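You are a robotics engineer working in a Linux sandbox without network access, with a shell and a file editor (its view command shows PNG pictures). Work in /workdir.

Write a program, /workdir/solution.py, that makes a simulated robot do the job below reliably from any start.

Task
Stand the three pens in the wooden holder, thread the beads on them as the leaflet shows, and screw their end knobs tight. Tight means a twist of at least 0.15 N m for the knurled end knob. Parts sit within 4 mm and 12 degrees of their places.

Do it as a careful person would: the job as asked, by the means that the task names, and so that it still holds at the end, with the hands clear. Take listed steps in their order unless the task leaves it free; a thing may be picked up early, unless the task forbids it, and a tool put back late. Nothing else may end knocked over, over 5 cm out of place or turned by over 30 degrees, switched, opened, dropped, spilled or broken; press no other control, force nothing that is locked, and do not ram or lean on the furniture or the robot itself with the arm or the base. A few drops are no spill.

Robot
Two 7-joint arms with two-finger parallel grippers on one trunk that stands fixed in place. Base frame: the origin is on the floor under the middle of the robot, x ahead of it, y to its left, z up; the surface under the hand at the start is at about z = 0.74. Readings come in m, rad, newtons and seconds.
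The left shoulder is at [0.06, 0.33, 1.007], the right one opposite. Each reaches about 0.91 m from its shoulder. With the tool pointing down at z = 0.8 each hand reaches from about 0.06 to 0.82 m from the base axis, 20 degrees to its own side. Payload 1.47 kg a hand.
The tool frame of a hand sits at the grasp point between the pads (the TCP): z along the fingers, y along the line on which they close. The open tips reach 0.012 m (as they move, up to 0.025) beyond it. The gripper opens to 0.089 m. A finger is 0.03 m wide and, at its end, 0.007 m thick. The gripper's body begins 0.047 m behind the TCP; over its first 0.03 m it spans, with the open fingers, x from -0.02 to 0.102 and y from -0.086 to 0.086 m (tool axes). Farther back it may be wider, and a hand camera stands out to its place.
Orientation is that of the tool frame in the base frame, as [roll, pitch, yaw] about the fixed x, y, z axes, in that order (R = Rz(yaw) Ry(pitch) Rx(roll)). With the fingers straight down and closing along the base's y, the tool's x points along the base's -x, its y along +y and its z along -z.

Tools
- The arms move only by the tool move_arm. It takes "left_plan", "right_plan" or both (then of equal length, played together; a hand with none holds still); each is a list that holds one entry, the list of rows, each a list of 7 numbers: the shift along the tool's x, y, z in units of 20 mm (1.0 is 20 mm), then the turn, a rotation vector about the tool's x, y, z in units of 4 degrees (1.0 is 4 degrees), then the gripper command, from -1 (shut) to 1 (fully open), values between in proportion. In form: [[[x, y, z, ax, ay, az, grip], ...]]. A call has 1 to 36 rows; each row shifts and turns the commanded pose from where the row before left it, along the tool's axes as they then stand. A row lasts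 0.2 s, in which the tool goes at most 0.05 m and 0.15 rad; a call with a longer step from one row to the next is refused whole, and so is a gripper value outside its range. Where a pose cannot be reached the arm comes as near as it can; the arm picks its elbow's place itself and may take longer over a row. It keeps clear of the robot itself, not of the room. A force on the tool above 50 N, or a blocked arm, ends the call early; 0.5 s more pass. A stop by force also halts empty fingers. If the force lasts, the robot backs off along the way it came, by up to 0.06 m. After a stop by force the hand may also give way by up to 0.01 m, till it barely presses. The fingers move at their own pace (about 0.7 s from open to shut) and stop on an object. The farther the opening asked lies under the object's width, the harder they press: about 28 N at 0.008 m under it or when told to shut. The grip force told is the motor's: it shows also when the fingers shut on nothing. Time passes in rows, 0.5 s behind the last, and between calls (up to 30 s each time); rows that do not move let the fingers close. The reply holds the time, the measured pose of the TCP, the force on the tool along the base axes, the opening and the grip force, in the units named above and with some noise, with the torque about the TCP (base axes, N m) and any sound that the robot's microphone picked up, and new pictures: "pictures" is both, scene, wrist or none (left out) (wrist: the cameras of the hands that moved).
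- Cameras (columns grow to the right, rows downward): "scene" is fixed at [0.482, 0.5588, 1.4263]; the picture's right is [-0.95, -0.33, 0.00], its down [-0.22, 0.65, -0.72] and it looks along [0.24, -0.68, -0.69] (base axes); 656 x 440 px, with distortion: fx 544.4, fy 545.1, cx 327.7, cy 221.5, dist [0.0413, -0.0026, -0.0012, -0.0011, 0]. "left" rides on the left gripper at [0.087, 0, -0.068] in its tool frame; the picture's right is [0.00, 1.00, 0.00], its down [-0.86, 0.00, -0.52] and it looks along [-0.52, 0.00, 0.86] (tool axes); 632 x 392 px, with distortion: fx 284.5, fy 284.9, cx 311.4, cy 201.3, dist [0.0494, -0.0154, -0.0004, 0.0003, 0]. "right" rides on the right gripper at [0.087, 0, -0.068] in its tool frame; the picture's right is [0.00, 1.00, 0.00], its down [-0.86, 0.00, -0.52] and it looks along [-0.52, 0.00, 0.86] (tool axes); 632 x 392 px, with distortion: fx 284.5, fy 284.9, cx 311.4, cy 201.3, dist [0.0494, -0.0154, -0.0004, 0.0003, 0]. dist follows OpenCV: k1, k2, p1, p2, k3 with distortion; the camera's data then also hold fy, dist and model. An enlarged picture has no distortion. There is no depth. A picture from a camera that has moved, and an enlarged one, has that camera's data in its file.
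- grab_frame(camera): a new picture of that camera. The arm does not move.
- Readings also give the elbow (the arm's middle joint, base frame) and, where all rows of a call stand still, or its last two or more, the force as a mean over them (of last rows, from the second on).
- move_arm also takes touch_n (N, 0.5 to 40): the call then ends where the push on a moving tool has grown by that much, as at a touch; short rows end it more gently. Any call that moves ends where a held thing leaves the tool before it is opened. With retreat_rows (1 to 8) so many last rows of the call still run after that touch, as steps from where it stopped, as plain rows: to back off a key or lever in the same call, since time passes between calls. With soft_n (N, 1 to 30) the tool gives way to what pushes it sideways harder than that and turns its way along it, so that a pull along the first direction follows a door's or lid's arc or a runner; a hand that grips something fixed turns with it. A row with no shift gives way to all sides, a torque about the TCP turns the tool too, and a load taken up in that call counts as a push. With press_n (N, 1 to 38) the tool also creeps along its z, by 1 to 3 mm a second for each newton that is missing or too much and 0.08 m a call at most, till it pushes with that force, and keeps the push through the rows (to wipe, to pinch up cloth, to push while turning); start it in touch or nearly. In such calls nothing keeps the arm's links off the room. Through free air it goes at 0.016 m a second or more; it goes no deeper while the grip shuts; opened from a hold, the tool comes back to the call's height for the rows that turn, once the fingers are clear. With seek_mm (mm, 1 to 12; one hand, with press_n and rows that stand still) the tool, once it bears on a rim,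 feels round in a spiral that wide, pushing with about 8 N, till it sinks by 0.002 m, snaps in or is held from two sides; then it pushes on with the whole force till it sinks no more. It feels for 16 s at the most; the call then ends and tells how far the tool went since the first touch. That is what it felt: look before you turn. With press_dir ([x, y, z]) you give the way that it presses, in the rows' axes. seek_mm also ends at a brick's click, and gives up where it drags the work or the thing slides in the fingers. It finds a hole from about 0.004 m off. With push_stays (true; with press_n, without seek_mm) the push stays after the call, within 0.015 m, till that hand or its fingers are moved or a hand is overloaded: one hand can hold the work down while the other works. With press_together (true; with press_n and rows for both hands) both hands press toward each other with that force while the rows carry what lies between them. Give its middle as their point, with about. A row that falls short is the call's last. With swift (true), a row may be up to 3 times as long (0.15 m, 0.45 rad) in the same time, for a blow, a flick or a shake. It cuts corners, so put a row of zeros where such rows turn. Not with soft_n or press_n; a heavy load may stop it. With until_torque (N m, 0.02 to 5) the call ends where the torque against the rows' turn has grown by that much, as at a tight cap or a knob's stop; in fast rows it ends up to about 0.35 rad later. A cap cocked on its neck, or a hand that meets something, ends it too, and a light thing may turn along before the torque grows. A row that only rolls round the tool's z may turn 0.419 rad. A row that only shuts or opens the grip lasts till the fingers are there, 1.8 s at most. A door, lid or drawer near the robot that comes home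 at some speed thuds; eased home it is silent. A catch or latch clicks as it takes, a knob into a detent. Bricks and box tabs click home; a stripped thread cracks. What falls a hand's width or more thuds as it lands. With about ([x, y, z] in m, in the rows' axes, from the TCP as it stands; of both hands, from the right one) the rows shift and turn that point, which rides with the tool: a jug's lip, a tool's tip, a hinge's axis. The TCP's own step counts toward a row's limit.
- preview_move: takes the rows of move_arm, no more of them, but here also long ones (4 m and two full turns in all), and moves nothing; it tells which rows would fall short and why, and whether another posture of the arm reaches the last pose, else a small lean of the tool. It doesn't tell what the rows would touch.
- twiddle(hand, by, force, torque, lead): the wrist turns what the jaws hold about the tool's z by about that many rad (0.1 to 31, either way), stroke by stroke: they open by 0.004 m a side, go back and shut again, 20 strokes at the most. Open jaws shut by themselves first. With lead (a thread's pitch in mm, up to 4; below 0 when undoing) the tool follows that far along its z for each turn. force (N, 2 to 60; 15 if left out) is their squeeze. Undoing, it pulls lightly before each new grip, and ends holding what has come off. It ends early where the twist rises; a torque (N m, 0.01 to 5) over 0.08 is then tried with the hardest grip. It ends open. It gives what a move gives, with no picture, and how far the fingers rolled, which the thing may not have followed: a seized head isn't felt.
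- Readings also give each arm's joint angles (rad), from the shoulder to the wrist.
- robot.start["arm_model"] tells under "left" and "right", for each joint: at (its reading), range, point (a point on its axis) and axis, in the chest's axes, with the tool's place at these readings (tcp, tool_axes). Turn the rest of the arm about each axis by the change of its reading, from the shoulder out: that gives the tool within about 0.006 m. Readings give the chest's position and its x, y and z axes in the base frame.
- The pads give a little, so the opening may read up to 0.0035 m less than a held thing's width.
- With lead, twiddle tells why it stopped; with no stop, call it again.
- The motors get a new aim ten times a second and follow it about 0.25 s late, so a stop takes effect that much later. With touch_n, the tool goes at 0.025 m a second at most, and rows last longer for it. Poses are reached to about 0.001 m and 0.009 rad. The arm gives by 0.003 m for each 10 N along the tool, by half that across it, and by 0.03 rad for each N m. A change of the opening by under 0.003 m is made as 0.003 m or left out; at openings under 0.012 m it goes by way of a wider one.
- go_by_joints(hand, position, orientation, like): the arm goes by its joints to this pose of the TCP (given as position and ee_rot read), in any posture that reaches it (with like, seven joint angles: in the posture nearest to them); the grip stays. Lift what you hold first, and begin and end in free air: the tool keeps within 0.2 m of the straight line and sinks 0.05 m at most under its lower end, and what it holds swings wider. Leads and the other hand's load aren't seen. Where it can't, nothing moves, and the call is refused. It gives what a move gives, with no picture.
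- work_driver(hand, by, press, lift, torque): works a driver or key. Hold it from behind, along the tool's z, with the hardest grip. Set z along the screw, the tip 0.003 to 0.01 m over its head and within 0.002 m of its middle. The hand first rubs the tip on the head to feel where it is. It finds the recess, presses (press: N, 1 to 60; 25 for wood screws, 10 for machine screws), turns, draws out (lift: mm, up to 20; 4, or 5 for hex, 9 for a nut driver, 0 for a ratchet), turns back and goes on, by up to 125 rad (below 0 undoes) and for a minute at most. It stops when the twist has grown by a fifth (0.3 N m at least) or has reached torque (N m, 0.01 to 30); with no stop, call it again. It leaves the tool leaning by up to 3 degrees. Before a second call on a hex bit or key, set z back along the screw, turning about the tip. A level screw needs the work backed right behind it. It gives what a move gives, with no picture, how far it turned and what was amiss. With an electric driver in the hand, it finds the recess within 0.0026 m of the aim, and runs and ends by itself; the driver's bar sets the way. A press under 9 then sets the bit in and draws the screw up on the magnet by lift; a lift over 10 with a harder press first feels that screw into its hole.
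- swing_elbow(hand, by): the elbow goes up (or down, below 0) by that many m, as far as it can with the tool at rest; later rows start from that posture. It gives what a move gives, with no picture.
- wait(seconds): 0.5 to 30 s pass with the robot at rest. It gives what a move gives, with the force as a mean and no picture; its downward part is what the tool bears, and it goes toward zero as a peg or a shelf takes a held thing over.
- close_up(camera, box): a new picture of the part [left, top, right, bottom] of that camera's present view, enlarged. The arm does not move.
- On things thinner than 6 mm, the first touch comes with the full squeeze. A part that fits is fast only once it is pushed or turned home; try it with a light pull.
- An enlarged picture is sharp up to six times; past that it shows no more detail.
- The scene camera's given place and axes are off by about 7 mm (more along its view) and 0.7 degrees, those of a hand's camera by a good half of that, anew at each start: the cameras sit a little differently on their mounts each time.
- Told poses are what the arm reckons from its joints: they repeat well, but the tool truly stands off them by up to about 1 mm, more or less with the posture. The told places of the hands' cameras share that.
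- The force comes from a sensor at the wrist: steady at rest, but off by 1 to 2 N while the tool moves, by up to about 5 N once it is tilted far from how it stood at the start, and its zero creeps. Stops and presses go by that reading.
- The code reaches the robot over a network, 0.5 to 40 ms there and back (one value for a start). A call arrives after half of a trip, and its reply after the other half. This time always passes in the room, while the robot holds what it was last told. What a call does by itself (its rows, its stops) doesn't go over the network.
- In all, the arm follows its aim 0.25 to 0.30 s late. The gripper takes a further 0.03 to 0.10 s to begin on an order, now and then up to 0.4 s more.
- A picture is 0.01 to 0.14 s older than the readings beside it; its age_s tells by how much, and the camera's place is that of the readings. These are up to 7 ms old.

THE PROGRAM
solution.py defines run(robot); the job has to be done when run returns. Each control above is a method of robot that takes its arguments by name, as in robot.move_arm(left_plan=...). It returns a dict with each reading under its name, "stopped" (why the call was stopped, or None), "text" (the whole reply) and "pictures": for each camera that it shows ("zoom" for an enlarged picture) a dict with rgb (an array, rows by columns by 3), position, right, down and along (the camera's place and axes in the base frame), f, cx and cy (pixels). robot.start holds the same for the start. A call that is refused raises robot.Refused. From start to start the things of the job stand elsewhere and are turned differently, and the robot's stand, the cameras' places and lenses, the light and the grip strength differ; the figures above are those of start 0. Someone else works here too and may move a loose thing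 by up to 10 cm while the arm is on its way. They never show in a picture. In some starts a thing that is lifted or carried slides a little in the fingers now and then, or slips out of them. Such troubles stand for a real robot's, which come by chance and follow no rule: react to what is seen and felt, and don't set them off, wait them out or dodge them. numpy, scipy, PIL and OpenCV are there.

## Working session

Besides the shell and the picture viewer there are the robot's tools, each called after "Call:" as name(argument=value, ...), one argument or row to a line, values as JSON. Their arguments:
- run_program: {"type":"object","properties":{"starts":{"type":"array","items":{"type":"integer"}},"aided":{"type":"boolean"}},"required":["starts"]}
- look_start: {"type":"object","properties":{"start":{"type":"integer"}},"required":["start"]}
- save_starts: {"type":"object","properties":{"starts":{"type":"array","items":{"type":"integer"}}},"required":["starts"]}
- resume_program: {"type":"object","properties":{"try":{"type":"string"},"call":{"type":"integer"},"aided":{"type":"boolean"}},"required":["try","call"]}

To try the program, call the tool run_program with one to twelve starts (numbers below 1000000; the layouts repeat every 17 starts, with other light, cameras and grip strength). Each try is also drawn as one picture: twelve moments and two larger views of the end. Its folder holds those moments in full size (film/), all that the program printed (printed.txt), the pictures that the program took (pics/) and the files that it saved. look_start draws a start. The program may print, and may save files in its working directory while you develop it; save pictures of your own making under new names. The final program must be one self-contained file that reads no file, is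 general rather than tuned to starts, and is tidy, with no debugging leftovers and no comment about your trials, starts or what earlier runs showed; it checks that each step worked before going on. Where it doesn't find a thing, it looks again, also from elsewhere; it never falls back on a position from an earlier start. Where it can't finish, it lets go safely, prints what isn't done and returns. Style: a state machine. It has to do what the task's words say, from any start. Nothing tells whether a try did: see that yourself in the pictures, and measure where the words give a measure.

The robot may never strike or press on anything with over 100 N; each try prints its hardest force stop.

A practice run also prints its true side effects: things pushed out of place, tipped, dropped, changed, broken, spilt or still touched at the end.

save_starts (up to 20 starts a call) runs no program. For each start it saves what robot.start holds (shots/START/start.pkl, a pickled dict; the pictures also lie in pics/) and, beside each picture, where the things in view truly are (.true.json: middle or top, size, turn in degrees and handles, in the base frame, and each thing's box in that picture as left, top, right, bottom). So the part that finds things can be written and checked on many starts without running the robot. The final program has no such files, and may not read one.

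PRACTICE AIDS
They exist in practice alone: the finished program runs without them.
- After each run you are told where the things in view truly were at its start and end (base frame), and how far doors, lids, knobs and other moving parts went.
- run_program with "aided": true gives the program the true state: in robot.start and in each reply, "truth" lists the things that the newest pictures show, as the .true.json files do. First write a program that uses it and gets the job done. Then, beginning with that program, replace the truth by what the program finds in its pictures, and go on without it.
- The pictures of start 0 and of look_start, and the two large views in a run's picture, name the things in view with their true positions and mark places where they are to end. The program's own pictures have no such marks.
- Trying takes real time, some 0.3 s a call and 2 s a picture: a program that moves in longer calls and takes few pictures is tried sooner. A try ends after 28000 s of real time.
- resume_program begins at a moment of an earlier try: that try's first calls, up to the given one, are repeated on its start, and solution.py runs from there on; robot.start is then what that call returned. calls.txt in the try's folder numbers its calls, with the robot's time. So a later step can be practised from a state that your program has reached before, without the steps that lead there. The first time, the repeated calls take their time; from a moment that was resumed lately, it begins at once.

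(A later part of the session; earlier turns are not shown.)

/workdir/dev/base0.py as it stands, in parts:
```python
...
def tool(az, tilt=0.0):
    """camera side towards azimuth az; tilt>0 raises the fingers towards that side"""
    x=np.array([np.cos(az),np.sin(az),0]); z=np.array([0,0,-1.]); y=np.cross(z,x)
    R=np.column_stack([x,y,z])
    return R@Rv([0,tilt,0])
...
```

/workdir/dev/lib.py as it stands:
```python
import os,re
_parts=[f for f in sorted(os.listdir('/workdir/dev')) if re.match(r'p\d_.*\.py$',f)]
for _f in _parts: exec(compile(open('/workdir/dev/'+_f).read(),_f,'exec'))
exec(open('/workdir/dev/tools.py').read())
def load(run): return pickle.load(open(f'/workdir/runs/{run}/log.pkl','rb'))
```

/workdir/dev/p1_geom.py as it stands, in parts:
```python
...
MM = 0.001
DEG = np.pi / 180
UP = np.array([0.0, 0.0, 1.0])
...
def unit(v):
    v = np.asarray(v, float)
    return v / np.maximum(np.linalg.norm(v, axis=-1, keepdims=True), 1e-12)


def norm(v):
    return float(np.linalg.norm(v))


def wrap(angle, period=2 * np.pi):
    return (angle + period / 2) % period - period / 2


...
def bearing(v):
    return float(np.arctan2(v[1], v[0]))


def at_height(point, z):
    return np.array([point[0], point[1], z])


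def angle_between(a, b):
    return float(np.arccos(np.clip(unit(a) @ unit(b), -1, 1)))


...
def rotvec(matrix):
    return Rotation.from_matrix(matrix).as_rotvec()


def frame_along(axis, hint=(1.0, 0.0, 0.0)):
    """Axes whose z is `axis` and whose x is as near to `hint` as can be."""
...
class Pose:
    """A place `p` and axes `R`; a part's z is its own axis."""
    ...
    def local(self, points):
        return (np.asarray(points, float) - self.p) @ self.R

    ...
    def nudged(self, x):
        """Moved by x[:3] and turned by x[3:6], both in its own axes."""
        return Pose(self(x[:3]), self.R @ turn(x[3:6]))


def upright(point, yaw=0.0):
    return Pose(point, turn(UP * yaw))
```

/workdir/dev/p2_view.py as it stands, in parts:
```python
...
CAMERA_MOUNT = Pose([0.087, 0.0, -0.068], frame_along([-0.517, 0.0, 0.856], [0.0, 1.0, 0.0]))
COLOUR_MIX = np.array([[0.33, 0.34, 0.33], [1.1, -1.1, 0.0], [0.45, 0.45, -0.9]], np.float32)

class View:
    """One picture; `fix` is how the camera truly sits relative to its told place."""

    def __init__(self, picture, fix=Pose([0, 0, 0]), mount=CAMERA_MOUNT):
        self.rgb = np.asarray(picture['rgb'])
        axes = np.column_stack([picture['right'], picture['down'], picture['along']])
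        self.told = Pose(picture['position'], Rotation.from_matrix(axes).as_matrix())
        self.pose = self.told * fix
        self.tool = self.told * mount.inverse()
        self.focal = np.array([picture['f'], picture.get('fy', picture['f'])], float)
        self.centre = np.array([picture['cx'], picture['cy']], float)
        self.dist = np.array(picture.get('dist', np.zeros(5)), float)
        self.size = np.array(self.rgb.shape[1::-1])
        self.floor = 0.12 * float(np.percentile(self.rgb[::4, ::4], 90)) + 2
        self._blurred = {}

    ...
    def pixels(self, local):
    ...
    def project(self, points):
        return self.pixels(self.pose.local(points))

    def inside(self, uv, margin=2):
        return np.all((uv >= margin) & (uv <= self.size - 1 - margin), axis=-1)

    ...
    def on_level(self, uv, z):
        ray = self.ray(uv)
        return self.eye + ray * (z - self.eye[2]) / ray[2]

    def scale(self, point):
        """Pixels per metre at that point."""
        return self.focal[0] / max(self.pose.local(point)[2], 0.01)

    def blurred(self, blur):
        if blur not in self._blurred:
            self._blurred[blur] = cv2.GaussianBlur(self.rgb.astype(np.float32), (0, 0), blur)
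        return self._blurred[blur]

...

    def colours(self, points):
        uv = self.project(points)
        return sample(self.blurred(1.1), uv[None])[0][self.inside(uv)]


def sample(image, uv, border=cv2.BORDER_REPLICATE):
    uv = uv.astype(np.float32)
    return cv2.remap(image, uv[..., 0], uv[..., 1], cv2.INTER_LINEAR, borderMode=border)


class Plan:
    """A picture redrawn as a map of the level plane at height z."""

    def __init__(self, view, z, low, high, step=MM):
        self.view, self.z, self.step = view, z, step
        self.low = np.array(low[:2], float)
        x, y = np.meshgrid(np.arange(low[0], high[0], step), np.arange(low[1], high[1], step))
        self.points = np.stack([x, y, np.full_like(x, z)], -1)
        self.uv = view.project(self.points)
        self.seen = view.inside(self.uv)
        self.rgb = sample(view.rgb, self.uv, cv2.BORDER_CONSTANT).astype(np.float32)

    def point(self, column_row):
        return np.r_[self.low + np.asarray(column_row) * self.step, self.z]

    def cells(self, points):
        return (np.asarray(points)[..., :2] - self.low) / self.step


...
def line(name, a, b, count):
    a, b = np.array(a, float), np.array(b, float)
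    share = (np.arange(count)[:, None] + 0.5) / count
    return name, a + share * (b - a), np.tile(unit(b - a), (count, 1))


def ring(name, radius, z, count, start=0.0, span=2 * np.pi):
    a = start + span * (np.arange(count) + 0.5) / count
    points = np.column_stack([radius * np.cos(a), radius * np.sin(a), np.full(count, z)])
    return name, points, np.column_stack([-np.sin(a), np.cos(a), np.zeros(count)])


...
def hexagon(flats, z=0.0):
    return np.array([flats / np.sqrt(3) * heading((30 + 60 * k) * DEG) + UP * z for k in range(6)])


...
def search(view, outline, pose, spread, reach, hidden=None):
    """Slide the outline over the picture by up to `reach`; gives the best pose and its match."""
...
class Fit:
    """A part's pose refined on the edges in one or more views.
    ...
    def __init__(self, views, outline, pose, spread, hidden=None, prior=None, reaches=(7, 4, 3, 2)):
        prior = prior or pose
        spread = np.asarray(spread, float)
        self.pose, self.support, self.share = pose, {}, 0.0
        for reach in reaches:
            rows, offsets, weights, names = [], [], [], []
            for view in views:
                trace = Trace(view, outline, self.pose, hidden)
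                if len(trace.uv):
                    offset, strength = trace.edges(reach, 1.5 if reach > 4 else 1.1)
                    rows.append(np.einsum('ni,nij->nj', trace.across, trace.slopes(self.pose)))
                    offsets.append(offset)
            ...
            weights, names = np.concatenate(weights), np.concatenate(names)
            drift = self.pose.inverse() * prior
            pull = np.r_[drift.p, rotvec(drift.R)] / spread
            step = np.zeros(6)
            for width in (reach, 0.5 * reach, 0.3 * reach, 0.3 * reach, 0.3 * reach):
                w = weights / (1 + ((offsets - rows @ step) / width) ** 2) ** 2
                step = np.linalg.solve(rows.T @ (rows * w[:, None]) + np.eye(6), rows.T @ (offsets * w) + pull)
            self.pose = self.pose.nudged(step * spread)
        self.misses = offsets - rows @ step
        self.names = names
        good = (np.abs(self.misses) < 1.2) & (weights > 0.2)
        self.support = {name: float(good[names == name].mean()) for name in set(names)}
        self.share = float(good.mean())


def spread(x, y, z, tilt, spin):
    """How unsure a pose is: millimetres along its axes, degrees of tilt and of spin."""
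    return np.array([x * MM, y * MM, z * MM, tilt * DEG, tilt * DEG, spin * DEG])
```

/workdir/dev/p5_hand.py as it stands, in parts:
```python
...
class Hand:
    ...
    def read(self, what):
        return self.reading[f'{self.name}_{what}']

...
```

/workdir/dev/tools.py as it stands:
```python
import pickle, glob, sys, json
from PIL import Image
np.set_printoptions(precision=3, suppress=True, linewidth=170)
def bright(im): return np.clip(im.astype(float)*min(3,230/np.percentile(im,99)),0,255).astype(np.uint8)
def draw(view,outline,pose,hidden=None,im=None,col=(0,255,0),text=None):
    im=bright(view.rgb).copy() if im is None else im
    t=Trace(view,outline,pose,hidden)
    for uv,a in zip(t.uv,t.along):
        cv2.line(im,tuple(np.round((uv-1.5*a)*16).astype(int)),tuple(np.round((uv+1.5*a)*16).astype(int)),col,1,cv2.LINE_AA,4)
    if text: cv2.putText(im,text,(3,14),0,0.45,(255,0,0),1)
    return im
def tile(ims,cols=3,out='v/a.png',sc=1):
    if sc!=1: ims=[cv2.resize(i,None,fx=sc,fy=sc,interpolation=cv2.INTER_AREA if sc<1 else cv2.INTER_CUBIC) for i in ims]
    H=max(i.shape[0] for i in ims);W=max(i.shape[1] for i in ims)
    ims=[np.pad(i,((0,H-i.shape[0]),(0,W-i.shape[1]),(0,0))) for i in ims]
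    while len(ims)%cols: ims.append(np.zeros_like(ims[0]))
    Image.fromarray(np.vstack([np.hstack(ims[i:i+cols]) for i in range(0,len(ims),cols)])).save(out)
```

```bash
cd /workdir; python - <<'EOF'
import re
s=open('dev/p2_view.py').read()
s=s.replace('''    def __init__(self, picture, fix=Pose([0, 0, 0]), mount=CAMERA_MOUNT):
        self.rgb = np.asarray(picture['rgb'])''','''    def __init__(self, picture, fix=Pose([0, 0, 0]), mount=CAMERA_MOUNT, table=np.full(3, 100.0)):
        self.rgb = np.asarray(picture['rgb'])
        self.table = np.asarray(table, np.float32)''')
s=s.replace('''"""One picture; `fix` is how the camera truly sits relative to its told place."""''','''"""One picture. `fix` is the camera's true seat relative to its told place; `table` the table's colour."""''')
s=s.replace('''    def colours(self, points):
        uv = self.project(points)
        return sample(self.blurred(1.1), uv[None])[0][self.inside(uv)]
''','''    def colours(self, points):
        uv = self.project(points)
        return sample(self.blurred(1.1), uv[None])[0][self.inside(uv)]

    def tint(self, rgb):
        """The same three tones, counted from those of the table."""
        floor = 0.04 * self.table.mean()
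        return np.log((rgb + floor) / (self.table + floor)) @ COLOUR_MIX.T
''')
s=s.replace('''        self.seen = view.inside(self.uv)
        self.rgb = sample(view.rgb, self.uv, cv2.BORDER_CONSTANT).astype(np.float32)
''','''        self.seen = view.inside(self.uv) & ~behind_fingers(view, self.points)
        self.tint = view.tint(sample(view.blurred(max(0.7, 0.4 * step * view.scale(view.on_level(view.size / 2, z)))), self.uv))
''')
s=s.replace('''class Plan:''','''def behind_fingers(view, points):
    """Which of the points the hand's own fingers hide."""
    eye, half = view.tool.local(view.eye), view.opening / 2
    rays = view.tool.local(points) - eye
    hidden = np.zeros(rays.shape[:-1], bool)
    for inner, outer, low, high in FINGER_BLOCKS:
        for side in (1, -1):
            a = (np.array([-FINGER_HALF_WIDTH, side * (half + inner), low]) - eye) / (rays + 1e-9)
            b = (np.array([FINGER_HALF_WIDTH, side * (half + outer), high]) - eye) / (rays + 1e-9)
            enter, leave = np.minimum(a, b).max(-1), np.maximum(a, b).min(-1)
            hidden |= (enter < leave) & (enter < 1) & (leave > 0)
    return hidden


class Plan:''')
s=s.replace('''table=np.full(3, 100.0)):''','''table=(100, 90, 70), opening=0.09):''').replace('''        self.table = np.asarray(table, np.float32)''','''        self.table = np.asarray(table, np.float32)
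        self.opening = opening''')
s=s.replace('''COLOUR_MIX =''','''FINGER_HALF_WIDTH = 0.0165
FINGER_BLOCKS = ((-0.001, 0.010, -0.05, 0.026), (0.0, 0.016, -0.05, 0.006), (0.0, 0.05, -0.06, -0.018))
COLOUR_MIX =''')
open('dev/p2_view.py','w').write(s)
EOF
cat > dev/p3_holder.py <<'EOF'


# ------------------------------------------------------------------ the holder
# Its pose is the middle of its top, with x along the row of holes.

TABLE = 0.74
HOLDER_SIZE = np.array([170, 75, 42]) * MM
HOLDER_TOP = TABLE + HOLDER_SIZE[2]
HOLES = {k: np.array([k * 56 * MM, 0.0, -1.2 * MM]) for k in (-1, 0, 1)}
DESK = np.array([0.28, -0.62]), np.array([0.95, 0.55])      # where things are looked for

TINTS = {'table': (0.0, 0.0), 'wood': (0.19, 0.28), 'grey': (-0.1, -0.21), 'white': (-0.06, -0.15),
         'pink': (0.5, -0.14), 'teal': (-1.2, -0.62), 'purple': (0.34, -0.67), 'red': (1.1, 0.26),
         'orange': (0.52, 0.81), 'yellow': (0.12, 1.15), 'green': (-0.7, 0.17), 'blue': (-0.62, -0.82)}


def likeness(tint, colour):
    """From 0 to 1: how much these tints look like that colour, in light or in shade."""
    wanted = np.array(TINTS[colour], np.float32)
    size = norm(wanted)
    stronger = tint[..., 1:] @ wanted / size - size
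    aside = tint[..., 1:] @ wanted[::-1].dot([[1, 0], [0, -1]]).astype(np.float32) / size
    like = np.exp(-0.5 * (stronger / (0.03 + 0.3 * size)) ** 2 - 0.5 * (aside / (0.04 + 0.11 * size)) ** 2)
    return (like * (tint[..., 0] > (-0.7 if colour == 'white' else -1.7))).astype(np.float32)


def hole_outline(eye):
    corners = hexagon(12.4 * MM)
    return [line('hole', 0.85 * corners[i - 1] + 0.15 * corners[i], 0.15 * corners[i - 1] + 0.85 * corners[i], 4)
            for i in range(6)]


def holder_outline(eye):
    x, y, _ = HOLDER_SIZE / 2
    edges = []
    for sign in (1, -1):
        edges.append(line('side', [sign * (8 * MM - x), sign * y, 0], [sign * (x - 8 * MM), sign * y, 0], 30))
        edges.append(line('end', [sign * x, sign * (y - 8 * MM), 0], [sign * x, sign * (8 * MM - y), 0], 20))
    return edges


def holder_corners(holder, grow=0.0, z=0.0):
    x, y, _ = HOLDER_SIZE / 2 + grow
    return holder([[x, y, z], [-x, y, z], [-x, -y, z], [x, -y, z]])


def polygon(shape, cells):
    mask = np.zeros(shape, np.float32)
    cv2.fillConvexPoly(mask, cv2.convexHull(np.round(cells * 8).astype(np.int32)), 1.0, cv2.LINE_8, 3)
    return mask


def spot_holder(view):
    """The holder's rough pose from the patch of wood colour, or None."""
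    plan = Plan(view, HOLDER_TOP, *DESK, step=2 * MM)
    wood = (likeness(plan.tint, 'wood') > 0.25) & plan.seen
    vote = np.where(wood, 1.0, -0.6 * plan.seen).astype(np.float32)
    rough = plan.point(np.unravel_index(cv2.blur(vote, (35, 35)).argmax(), vote.shape)[::-1])
    shift = (view.eye - rough) * HOLDER_SIZE[2] / (view.eye[2] - TABLE)
    best = 0.0, None
    for yaw in np.arange(0, 180, 3) * DEG:
        top = holder_corners(upright([0, 0, 0], yaw))
        shape = polygon((141, 141), np.vstack([top, top + shift])[:, :2] / plan.step + 70)
        score = cv2.filter2D(vote, -1, shape, borderType=cv2.BORDER_CONSTANT) / shape.sum()
        if score.max() > best[0]:
            best = score.max(), upright(plan.point(np.unravel_index(score.argmax(), score.shape)[::-1]), yaw)
    return best[1] if best[0] > 0.6 else None


def fit_holder(view, holder, reach=8 * MM):
    """The holder's pose from the edges of its top, or None if it is not about there."""
    pose, _ = search(view, holder_outline, holder, spread(8, 8, 0.01, 0.01, 0.1), reach, behind_fingers)
    fit = Fit([view], holder_outline, pose, spread(5, 5, 0.3, 0.05, 4), behind_fingers, reaches=(10, 7, 4, 3, 2))
    if min(fit.support.get('side', 0), fit.support.get('end', 0)) < 0.55:
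        return None
    return upright(at_height(fit.pose.p, HOLDER_TOP), bearing(fit.pose.R[:, 0]))


def sight_holes(view, holder):
    """The pixel of each empty hole that this view shows."""
    found = {}
    for k, hole in HOLES.items():
        pose, match = search(view, hole_outline, holder * Pose(hole), spread(9, 9, 0.01, 0.01, 0.01), 20 * MM,
                             behind_fingers)
        fit = Fit([view], hole_outline, pose, spread(2, 2, 15, 0.01, 5), behind_fingers, reaches=(4, 3, 2))
        if fit.share > 0.8 and len(fit.names) == 24:
            found[k] = view.project(fit.pose.p)
    return found


def calibrate(views, holder):
    """How the camera sits on its mount, the holder's pose, and the miss that is left (m)."""
    sightings = [(view, HOLES[k], uv) for view in views for k, uv in sight_holes(view, holder).items()]
    if len(sightings) < 7:
        return None
    unsure = np.r_[spread(4, 4, 6, 0.5, 0.5), spread(20, 20, 0.7, 0.05, 10)]

    def unpack(x):
        return Pose([0, 0, 0]).nudged((x * unsure)[:6]), holder.nudged((x * unsure)[6:])

    def misses(x):
        fix, pose = unpack(x)
        return np.concatenate([(view.pixels((view.told * fix).local(pose(hole))) - uv) / view.scale(pose.p)
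                               for view, hole, uv in sightings])

    best = least_squares(lambda x: np.r_[misses(x) / (0.25 * MM), 0.7 * x], np.zeros(12), loss='soft_l1').x
    return (*unpack(best), float(np.percentile(np.abs(misses(best)), 80)))


def lettering(view, holder, side):
    """How much print there is on the long face at that side (1 or -1) of the holder."""
    x, z = np.meshgrid(np.arange(-60, 60, 0.5) * MM, np.arange(-34, -8, 0.5) * MM)
    face = holder(np.stack([x, np.full_like(x, side * HOLDER_SIZE[1] / 2), z], -1))
    tone = view.tint(sample(view.blurred(1.1), view.project(face)))[..., 0]
    ink = cv2.morphologyEx(cv2.GaussianBlur(tone, (0, 0), 1), cv2.MORPH_BLACKHAT, np.ones((1, 13), np.uint8))
    return float(np.percentile(ink, 95))
EOF
cat >> dev/lib.py <<'EOF'
def table_of(d,cam):
    e=[e for e in d['log'] if e['tag']=='survey' and e['cam']==cam][0]
    return np.median(View(e['pic']).colours(np.array([[x,y,0.74] for x in np.arange(0.40,0.5,0.01) for y in np.arange(-0.45,0.35,0.01)])),0)
def tpose(t): return upright(t['centre'],t['yaw']*DEG)
EOF
cat > dev/t2.py <<'EOF'
exec(open('/workdir/dev/lib.py').read())
import time
ims=[];FIX={}
for run in ('010_start0','010_start46','010_start23'):
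  d=load(run)
  for cam in ('left','right'):
    tab=table_of(d,cam)
    e=[e for e in d['log'] if e['tag']=='survey' and e['cam']==cam][0]
    v=View(e['pic'],table=tab,opening=0.02); t0=time.time(); h=spot_holder(v); t=[t for t in e['truth'] if 'holder' in t['name']]
    print(run,cam,'spot',None if h is None else ((h.p-at_height(t[0]['centre'],0.782))/MM,wrap(bearing(h.R[:,0])-t[0]['yaw']*DEG,np.pi)/DEG),round(time.time()-t0,2))
    p=Plan(v,0.782,*DESK,step=2*MM); ims.append(np.rot90((np.stack([likeness(p.tint,'wood'),likeness(p.tint,'white'),~p.seen*0.4],-1)*255).astype(np.uint8).transpose(1,0,2),2))
    es=[e for e in d['log'] if e['tag']=='cal' and e['cam']==cam]
    if not es: continue
    t=[t for t in es[0]['truth'] if 'holder' in t['name']][0]
    H=upright(at_height(t['centre'],0.782),t['yaw']*DEG)
    V=[View(e['pic'],table=tab,opening=0.02) for e in es]
    print([list(sight_holes(v,H.nudged([0.003,0.003,0,0,0,0.04]))) for v in V])
    for sel in (range(7),(0,1,2,4),(0,1,2,4,5),(0,1,2,6),(0,1,2,4,6)):
        t0=time.time(); fix,h,miss=calibrate([V[i] for i in sel],H.nudged([0.003,0.003,0,0,0,0.04]))
        print('  ',list(sel),fix.p/MM,rotvec(fix.R)/DEG,(h.p-H.p)/MM,round(rotvec(H.R.T@h.R)[2]/DEG,2),round(miss/MM,2),round(time.time()-t0,2))
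        FIX.setdefault((run,cam),(fix.p,fix.R))
    V=[View(e['pic'],Pose(*FIX[run,cam]),table=tab,opening=0.02) for e in es]
    for v in V:
        h=fit_holder(v,H.nudged([0.003,0.003,0,0,0,0.04])); s=np.sign(H.local(v.eye)[1])
        print('   fit',None if h is None else ((h.p-H.p)/MM,round(rotvec(H.R.T@h.R)[2]/DEG,2)),'eye y',H.local(v.eye)[1].round(3),'ink',round(lettering(v,H,s),2))
pickle.dump(FIX,open('dev/fix.pkl','wb'))
tile(ims,2)
EOF
time python dev/t2.py
```

```text
010_start0 left spot (array([-1., -6.,  0.]), -3.000000000000017) 0.67
[[-1, 0, 1], [-1, 0, 1], [-1, 0, 1], [-1, 0, 1], [-1, 0], [0, 1], [-1, 0, 1]]
   [0, 1, 2, 3, 4, 5, 6] [-1.671  0.377  2.405] [ 0.141  0.027 -0.021] [-0.702 -0.526 -0.431] 0.15 0.15 0.72
   [0, 1, 2, 4] [-1.649  0.338  2.031] [ 0.118  0.058 -0.012] [-0.679 -0.764  0.017] 0.19 0.09 0.4
   [0, 1, 2, 4, 5] [-1.604  0.563  2.039] [ 0.133  0.016 -0.025] [-0.695 -0.543  0.053] 0.16 0.17 0.49
   [0, 1, 2, 6] [-2.093  0.298  2.016] [ 0.121  0.062 -0.012] [-0.429 -0.42  -0.017] 0.19 0.09 0.45
   [0, 1, 2, 4, 6] [-1.71   0.136  2.439] [ 0.115  0.06  -0.007] [-0.717 -0.702 -0.448] 0.17 0.11 0.52
   fit (array([-0.526, -0.63 ,  0.   ]), np.float64(0.23)) eye y 0.065 ink 0.03
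   fit (array([-0.795, -0.674,  0.   ]), np.float64(0.07)) eye y -0.002 ink 0.03
   fit (array([-0.171, -0.626,  0.   ]), np.float64(0.14)) eye y 0.065 ink 0.04
   fit (array([-0.693, -0.599,  0.   ]), np.float64(0.15)) eye y 0.036 ink 0.05
   fit (array([-0.747, -0.762,  0.   ]), np.float64(0.19)) eye y 0.021 ink 0.03
   fit (array([-0.402, -0.253,  0.   ]), np.float64(0.22)) eye y -0.019 ink 0.02
   fit (array([-0.794, -0.582,  0.   ]), np.float64(0.14)) eye y -0.071 ink 0.12
010_start0 right spot (array([ 5., -4.,  0.]), 0.0) 0.64
[[0, 1], [0, 1], [0, 1], [0, 1], [-1, 0, 1], [-1, 0, 1], [-1, 0, 1]]
   [0, 1, 2, 3, 4, 5, 6] [-1.172 -0.775 -1.345] [-0.101 -0.223 -0.245] [-0.834 -0.746 -0.139] 0.19 0.07 0.53
   [0, 1, 2, 4] [-1.201 -0.821 -1.421] [-0.129 -0.232 -0.247] [-0.897 -0.725  0.001] 0.18 0.05 0.31
   [0, 1, 2, 4, 5] [-1.112 -0.758 -1.421] [-0.11  -0.243 -0.246] [-0.841 -0.735 -0.001] 0.17 0.06 0.4
   [0, 1, 2, 6] [-1.069 -0.868 -1.455] [-0.131 -0.231 -0.251] [-0.791 -0.808  0.015] 0.19 0.05 0.3
   [0, 1, 2, 4, 6] [-1.197 -0.885 -1.331] [-0.128 -0.229 -0.251] [-0.902 -0.726 -0.144] 0.2 0.05 0.4
   fit None eye y -0.001 ink 0.02
   fit None eye y -0.068 ink 0.1
   fit None eye y 0.068 ink 0.04
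   fit None eye y 0.0 ink 0.02
   fit (array([-0.949, -0.664,  0.   ]), np.float64(0.2)) eye y -0.04 ink 0.03
   fit None eye y 0.041 ink 0.03
   fit None eye y 0.072 ink 0.04
010_start46 left spot (array([-9., -1.,  0.]), 1.0000000000000395) 0.61
[[-1, 0, 1], [], [-1, 0, 1], [0], [-1, 0], [0, 1], [-1, 0]]
   [0, 1, 2, 3, 4, 5, 6] [ -0.09   -0.116 -12.865] [ 0.038 -0.081  0.323] [-0.051  1.215  0.272] -0.12 0.16 0.6
   [0, 1, 2, 4] [  0.6    -0.61  -12.715] [-0.108 -0.102 -0.024] [-0.506  1.432 -0.071] 0.19 0.08 0.38
   [0, 1, 2, 4, 5] [ -0.083  -0.274 -12.589] [ 0.028 -0.084  0.301] [-0.084  1.275 -0.03 ] -0.07 0.14 0.42
   [0, 1, 2, 6] [  0.992  -0.521 -12.712] [-0.078 -0.12   0.038] [-0.631  1.053 -0.079] 0.13 0.08 0.37
   [0, 1, 2, 4, 6] [  0.659  -0.131 -13.055] [-0.038 -0.168  0.107] [-0.349  1.456  0.283] 0.04 0.09 0.43
   fit (array([-0.28 ,  1.565,  0.   ]), np.float64(-0.35)) eye y 0.073 ink 0.03
   fit (array([-0.704,  1.178,  0.   ]), np.float64(-0.2)) eye y 0.004 ink 0.02
   fit (array([-0.007,  1.797,  0.   ]), np.float64(-0.31)) eye y 0.072 ink 0.02
   fit (array([-0.309,  1.184,  0.   ]), np.float64(-0.11)) eye y 0.043 ink 0.03
   fit (array([-0.162,  1.393,  0.   ]), np.float64(-0.3)) eye y 0.022 ink 0.02
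   fit (array([-0.082,  0.979,  0.   ]), np.float64(-0.23)) eye y -0.021 ink 0.01
   fit (array([0.237, 1.041, 0.   ]), np.float64(-0.27)) eye y -0.073 ink 0.13
010_start46 right spot (array([9., 1., 0.]), -1.9999999999999774) 0.64
[[0, 1], [0, 1], [0, 1], [0, 1], [-1, 0, 1], [-1, 0, 1], [-1, 0, 1]]
   [0, 1, 2, 3, 4, 5, 6] [-1.268  1.518 -2.554] [ 0.249 -0.472  0.275] [ 0.439  0.526 -0.204] -0.21 0.15 0.56
   [0, 1, 2, 4] [-1.589  1.964 -2.677] [ 0.302 -0.394  0.301] [ 0.459  0.342 -0.059] -0.25 0.06 0.34
   [0, 1, 2, 4, 5] [-1.317  1.706 -2.76 ] [ 0.275 -0.48   0.302] [0.499 0.569 0.001] -0.25 0.12 0.41
   [0, 1, 2, 6] [-1.282  2.133 -2.754] [ 0.309 -0.393  0.303] [ 0.52   0.016 -0.018] -0.25 0.03 0.31
   [0, 1, 2, 4, 6] [-1.524  1.904 -2.519] [ 0.299 -0.391  0.281] [ 0.418  0.289 -0.234] -0.22 0.08 0.4
   fit None eye y -0.001 ink 0.01
   fit None eye y -0.068 ink 0.11
   fit None eye y 0.066 ink 0.01
   fit None eye y -0.001 ink 0.01
   fit (array([0.437, 0.803, 0.   ]), np.float64(-0.28)) eye y -0.039 ink 0.01
   fit (array([0.67 , 0.209, 0.   ]), np.float64(-0.21)) eye y 0.039 ink 0.02
   fit (array([0.154, 0.729, 0.   ]), np.float64(-0.14)) eye y 0.073 ink 0.02
010_start23 left spot None 0.59
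010_start23 right spot (array([ 5., -9.,  0.]), 0.0) 0.6
real	0m17.844s
user	0m16.858s
sys	0m0.705s
```

View /workdir/v/a.png

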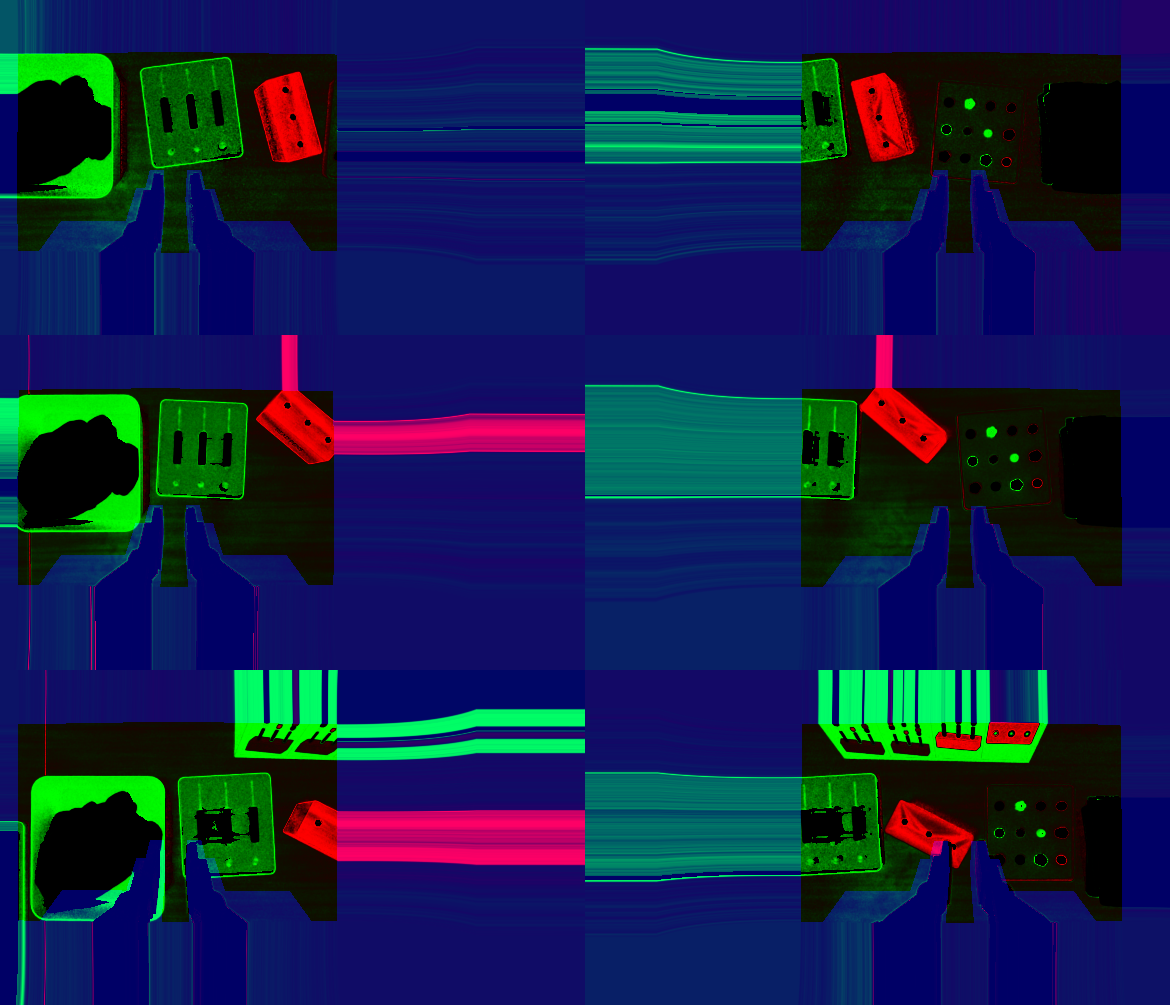

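```bash
cd /workdir; cat > dev/p4_parts.py <<'EOF'


# ------------------------------------------------------------------ beads and knobs
# Their pose is their middle, with z along the bore.

PART_HEIGHT = 16 * MM


class Shape:
    """The outline of a turned part, from its profile (radius, z) and the rings on its ends, in mm."""

    def __init__(self, profile, rings, petals=0):
        profile = np.array(profile, float) * MM
        self.rings, self.petals = rings, petals
        self.radius = profile[:, 0].max()
        steps = np.linspace(0, len(profile) - 1, 2 * len(profile) - 1)
        radius, z = (np.interp(steps, np.arange(len(profile)), column)[:, None] for column in profile.T)
        a = np.arange(180) * 2 * DEG
        radius = radius * (1 - PETAL_DEPTH * (1 - np.abs(np.cos(petals * a / 2)) ** PETAL_POWER))
        self.surface = np.stack([radius * np.cos(a), radius * np.sin(a), z + 0 * a], -1).reshape(-1, 3)

    def __call__(self, eye):
        edges = [self.silhouette(eye)]
        for name, radius, z, widest in self.rings:
            if angle_between(eye - UP * z * MM, UP * z) < widest * DEG:
                edges.append(ring(name, radius * MM, z * MM, 20))
        return edges

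    def silhouette(self, eye, count=50):
        seen = self.surface @ frame_along(eye)
        flat = seen[:, :2] / (norm(eye) - seen[:, 2:])
        sector = ((np.arctan2(flat[:, 1], flat[:, 0]) / np.pi + 1) / 2 * 2 * count).astype(int) % (2 * count)
        order = np.lexsort((np.linalg.norm(flat, axis=1), sector))
        rim = self.surface[order[np.r_[np.diff(sector[order]) > 0, True]]]
        return 'rim', rim[::2], unit(np.roll(rim, -1, 0) - np.roll(rim, 1, 0))[::2]


PETAL_DEPTH, PETAL_POWER = 0.2, 1.0
BORE = [(name, radius, end * z, widest) for end in (1, -1)
        for name, radius, z, widest in (('mouth', 3.35, 8.0, 70), ('bore', 2.15, 6.8, 42))]
ROUND = Shape([(9.5 * np.cos(a), 9.5 * np.sin(a)) for a in np.linspace(-1, 1, 21)],
              BORE + [('flat', 5.1, 8, 70), ('flat', 5.1, -8, 70)])
FLOWER = Shape([(7.5, -8), (10, -6), (11.5, -3), (11.5, 3), (10, 6), (7.5, 8)], BORE, petals=5)
KNOB = Shape([(7, -8), (7, -3), (7, 3), (3.25, 8)], [('flat', 3.25, 8, 70)])
EOF
cat > dev/t4.py <<'EOF'
exec(open('/workdir/dev/lib.py').read())
FIX=pickle.load(open('dev/fix.pkl','rb'))
ims=[]
for run in ('010_start0','010_start46'):
  d=load(run)
  for e in d['log']:
    if e['tag']=='knob' or 'bead' in e['tag']:
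        v=View(e['pic'],Pose(*FIX[run,e['cam']]),table=table_of(d,e['cam']),opening=0.04)
        t=min([t for t in e['truth'] if e['tag'] in t['name']],key=lambda t:norm(v.project(t['centre'])-v.size/2))
        S=KNOB if e['tag']=='knob' else FLOWER if 'flower' in e['tag'] else ROUND
        P=tpose(t); best=None
        for yaw in (np.arange(0,72,12) if S.petals else [0]):
            p,m=search(v,S,P*upright([0,0,0],yaw*DEG),spread(5,5,0.01,0.01,0.01),0.006)
            f=Fit([v],S,p,spread(2,2,0.5,0.5,10 if S.petals else 0.01))
            if best is None or f.share>best.share: best=f;bm=m
        f=best
        print(run,e['tag'],t['yaw'],(f.pose.p-P.p)/MM,round(wrap(bearing(f.pose.R[:,0])/DEG-t['yaw'],72),1),round(bm,2),{str(k):round(x,2) for k,x in f.support.items()})
        c=v.project(f.pose.p).astype(int); ims.append(draw(v,S,f.pose)[max(c[1]-140,0):c[1]+140,c[0]-140:c[0]+140])
tile(ims,4,sc=1.5)
EOF
time python dev/t4.py
```

```text
010_start0 knob 98.0 [-0.701  0.387 -0.367] 0.0 0.67 {'flat': 0.35, 'rim': 0.6}
010_start0 knob 98.0 [-0.293 -0.487 -0.055] 0.0 0.69 {'flat': 0.45, 'rim': 0.52}
010_start0 red flower bead -95.0 [-0.879  0.079  0.136] -5.8 0.61 {'bore': 1.0, 'mouth': 1.0, 'rim': 0.52}
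010_start0 white flower bead -95.0 [-1.073  0.04   0.07 ] -5.7 0.52 {'bore': 1.0, 'mouth': 0.9, 'rim': 0.38}
010_start0 yellow round bead -95.0 [-0.829 -0.185  0.582] 0.0 0.91 {'flat': 0.1, 'bore': 1.0, 'mouth': 1.0, 'rim': 1.0}
010_start0 white round bead -95.0 [-0.521 -0.624  0.778] 0.0 0.75 {'flat': 0.0, 'bore': 1.0, 'mouth': 0.9, 'rim': 0.98}
010_start46 knob 87.0 [-1.182  0.021 -0.41 ] 0.0 0.72 {'flat': 0.45, 'rim': 0.64}
010_start46 knob 87.0 [-1.171  0.043 -0.282] -0.0 0.8 {'flat': 0.6, 'rim': 0.68}
010_start46 red flower bead -86.0 [0.158 0.356 0.002] -5.2 0.74 {'bore': 1.0, 'mouth': 1.0, 'rim': 0.44}
010_start46 white flower bead -86.0 [0.463 0.565 0.146] -5.7 0.58 {'bore': 1.0, 'mouth': 0.95, 'rim': 0.34}
010_start46 yellow round bead -86.0 [-0.476 -0.132  0.494] -0.0 0.97 {'flat': 0.0, 'bore': 1.0, 'mouth': 1.0, 'rim': 1.0}
010_start46 white round bead -86.0 [0.172 0.88  0.459] -0.0 0.84 {'flat': 0.0, 'bore': 1.0, 'mouth': 0.85, 'rim': 1.0}
real	0m3.323s
user	0m3.071s
sys	0m0.249s
```

View /workdir/v/a.png

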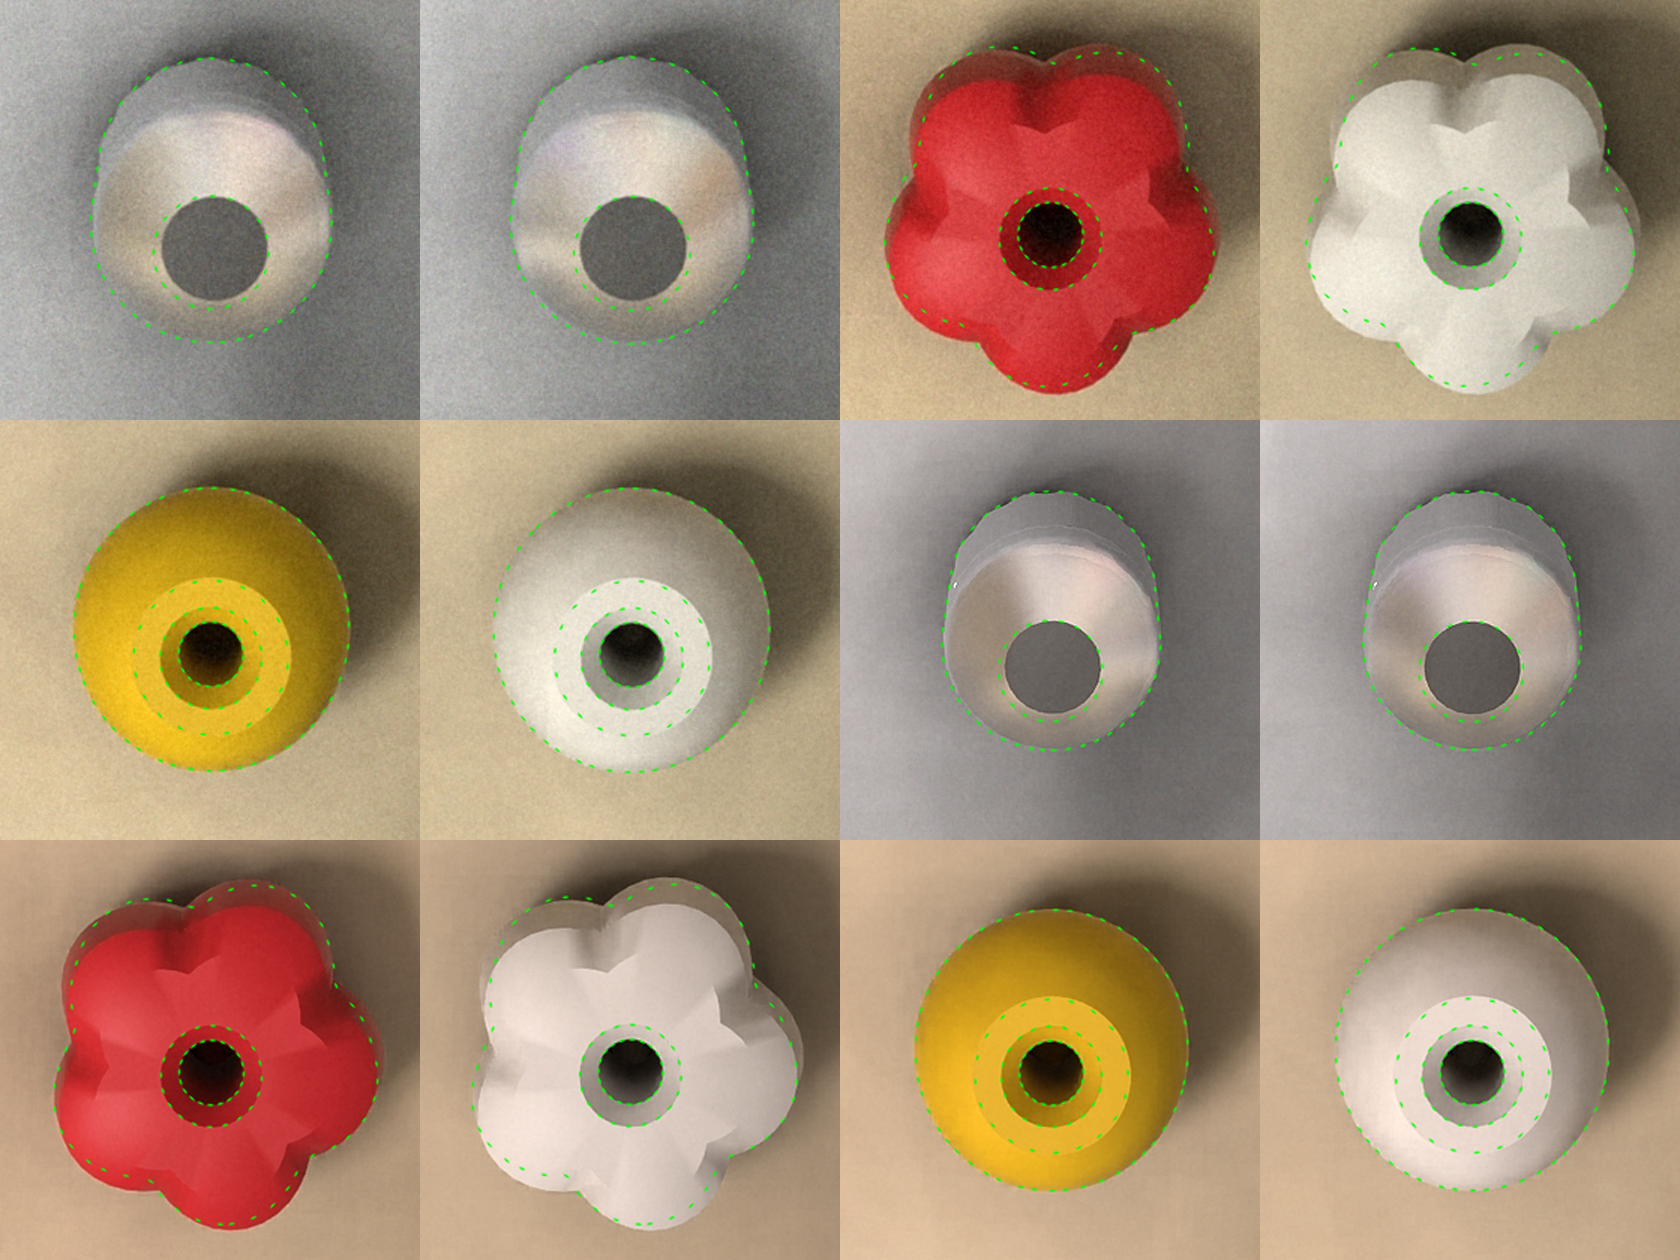

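```bash
cd /workdir; cat > dev/t5.py <<'EOF'
exec(open('/workdir/dev/lib.py').read())
from scipy.optimize import minimize
FIX=pickle.load(open('dev/fix.pkl','rb'))
D={'k':[],'f':[],'r':[]}
for run in ('010_start0','010_start46'):
  d=load(run)
  for e in d['log']:
    if e['tag']=='knob' or 'bead' in e['tag']:
        v=View(e['pic'],Pose(*FIX[run,e['cam']]),table=table_of(d,e['cam']),opening=0.04)
        t=min([t for t in e['truth'] if e['tag'] in t['name']],key=lambda t:norm(v.project(t['centre'])-v.size/2))
        S,k=(KNOB,'k') if e['tag']=='knob' else (FLOWER,'f') if 'flower' in e['tag'] else (ROUND,'r')
        p,m=search(v,S,tpose(t)*upright([0,0,0],-5.7*DEG),spread(5,5,0.01,0.01,0.01),0.006)
        D[k].append((v,Fit([v],S,p,spread(2,2,0.5,0.5,5 if S.petals else 0.01)).pose))
def mk(k,x):
    global PETAL_DEPTH,PETAL_POWER
    if k=='f':
        PETAL_DEPTH,PETAL_POWER=x[0]/20,x[1]/4
        return Shape([(x[2],-8),(x[3],-x[4]),(x[3],x[4]),(x[2],8)],BORE,5)
    if k=='k': return Shape([(x[0],-8),(x[0],x[1]),(x[2],x[3]),(x[4],8)],[('flat',x[4],8,70),('shoulder',x[2],x[3],70)])
    return Shape([(x[0]*np.cos(a),x[0]*np.sin(a)) for a in np.linspace(-1,1,21)],[('flat',x[1],8,70),('mouth',x[2],8,70),('bore',x[3],x[4],42)])
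ims=[]
for k,x0 in (('r',[9.5,5.3,3.35,2.15,6.8]),('k',[7,3,6.8,3.8,3.0]),('f',[4.4,3.2,8,12,4])):
    def cost(x):
        S=mk(k,x); c=0
        for v,p in D[k]:
            f=Fit([v],S,p,spread(2,2,0.5,0.3,5 if S.petals else 0.01),reaches=(5,3)); c+=np.mean(np.log1p((f.misses/0.7)**2))
        return c/len(D[k])
    r=minimize(cost,x0,method='Nelder-Mead',options=dict(maxfev=150,initial_simplex=np.vstack([x0,x0+0.25*np.eye(5)]))); print(k,r.x,r.fun,cost(x0))
    S=mk(k,r.x)
    for v,p in D[k][1:3]:
        f=Fit([v],S,p,spread(2,2,0.5,0.3,5 if S.petals else 0.01)); print({str(k):round(x,2) for k,x in f.support.items()},f.pose.p[2])
        c=v.project(f.pose.p).astype(int); ims.append(draw(v,S,f.pose)[max(c[1]-140,0):c[1]+140,c[0]-140:c[0]+140])
tile(ims[2:],4,sc=1.5)
EOF
time python dev/t5.py
```

```text
r [9.543 5.29  3.356 2.116 6.872] 0.1153707436625193 0.20835656443295592
{'rim': 0.98, 'bore': 1.0, 'flat': 0.8, 'mouth': 0.85} 0.7526899848368889
{'rim': 1.0, 'bore': 1.0, 'flat': 0.95, 'mouth': 1.0} 0.7523091978482955
k [6.919 3.113 6.782 3.816 2.976] 0.6067557195425622 0.6722485110817622
{'rim': 0.68, 'flat': 1.0, 'shoulder': 0.7} 0.7515781615235894
{'rim': 0.72, 'flat': 1.0, 'shoulder': 0.85} 0.7512327326081176
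f [ 4.161  3.182  7.994 12.387  4.03 ] 0.7539061221603043 1.0595249061870378
{'rim': 0.36, 'bore': 1.0, 'mouth': 0.9} 0.7518526725710969
{'rim': 0.36, 'bore': 1.0, 'mouth': 1.0} 0.7519538150560986
real	0m9.680s
user	0m9.365s
sys	0m0.236s
```

View /workdir/v/a.png

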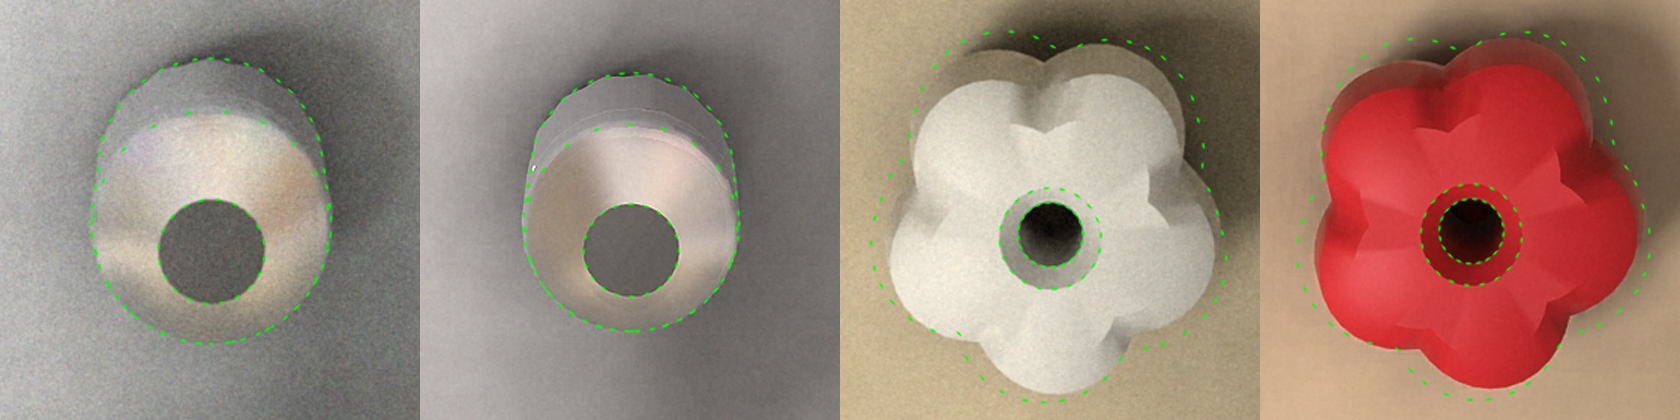

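```bash
cd /workdir; python - <<'EOF'
s=open('dev/p2_view.py').read()
s=s.replace('''        self.misses = offsets - rows @ step
        self.names = names
        good = (np.abs(self.misses) < 1.2) & (weights > 0.2)
''','''        good = np.exp(-0.5 * (offsets - rows @ step) ** 2) * np.minimum(weights / 0.4, 1)
        self.count = len(good)
''').replace("self.pose, self.support, self.share = pose, {}, 0.0","self.pose, self.support, self.share, self.count = pose, {}, 0.0, 0").replace("{name: float(good[names == name].mean()) for name in set(names)}","{str(name): float(good[names == name].mean()) for name in set(names)}")
open('dev/p2_view.py','w').write(s)
s=open('dev/p3_holder.py').read().replace("fit.share > 0.8 and len(fit.names) == 24","fit.share > 0.7 and fit.count == 24").replace("fit.support.get('end', 0)) < 0.55","fit.support.get('end', 0)) < 0.45"); open('dev/p3_holder.py','w').write(s)
s=open('dev/t5.py').read()
s=s.replace("c+=np.mean(np.log1p((f.misses/0.7)**2))","c+=1-f.share").replace("(('r',[9.5,5.3,3.35,2.15,6.8]),('k',[7,3,6.8,3.8,3.0]),('f',[4.4,3.2,8,12,4]))","(('k',[6.9,3,6.8,3.8,3.0]),('f',[4.0,4,8,11.8,3.5]),('f',[4.4,3.2,7,11.8,3]))").replace("maxfev=150","maxfev=250")
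open('dev/t5.py','w').write(s)
EOF
time python dev/t5.py
```

```text
k [6.921 2.926 6.727 3.895 2.972] 0.20267069728426812 0.2385465984870735
{'flat': 0.97, 'shoulder': 0.67, 'rim': 0.69} 0.751668782176098
{'flat': 0.98, 'shoulder': 0.91, 'rim': 0.71} 0.751398086813311
f [ 3.991  3.728  8.405 11.768  3.315] 0.22676045785984403 0.238233913662584
{'mouth': 0.85, 'bore': 0.95, 'rim': 0.59} 0.7518681360298641
{'mouth': 0.98, 'bore': 0.98, 'rim': 0.61} 0.7518553187990556
f [ 4.396  3.175  7.044 11.785  3.246] 0.23034843308395073 0.2476071115580913
{'mouth': 0.85, 'bore': 0.96, 'rim': 0.59} 0.7518402420812352
{'mouth': 0.98, 'bore': 0.98, 'rim': 0.58} 0.7518012953945855
real	0m8.417s
user	0m8.361s
sys	0m0.161s
```

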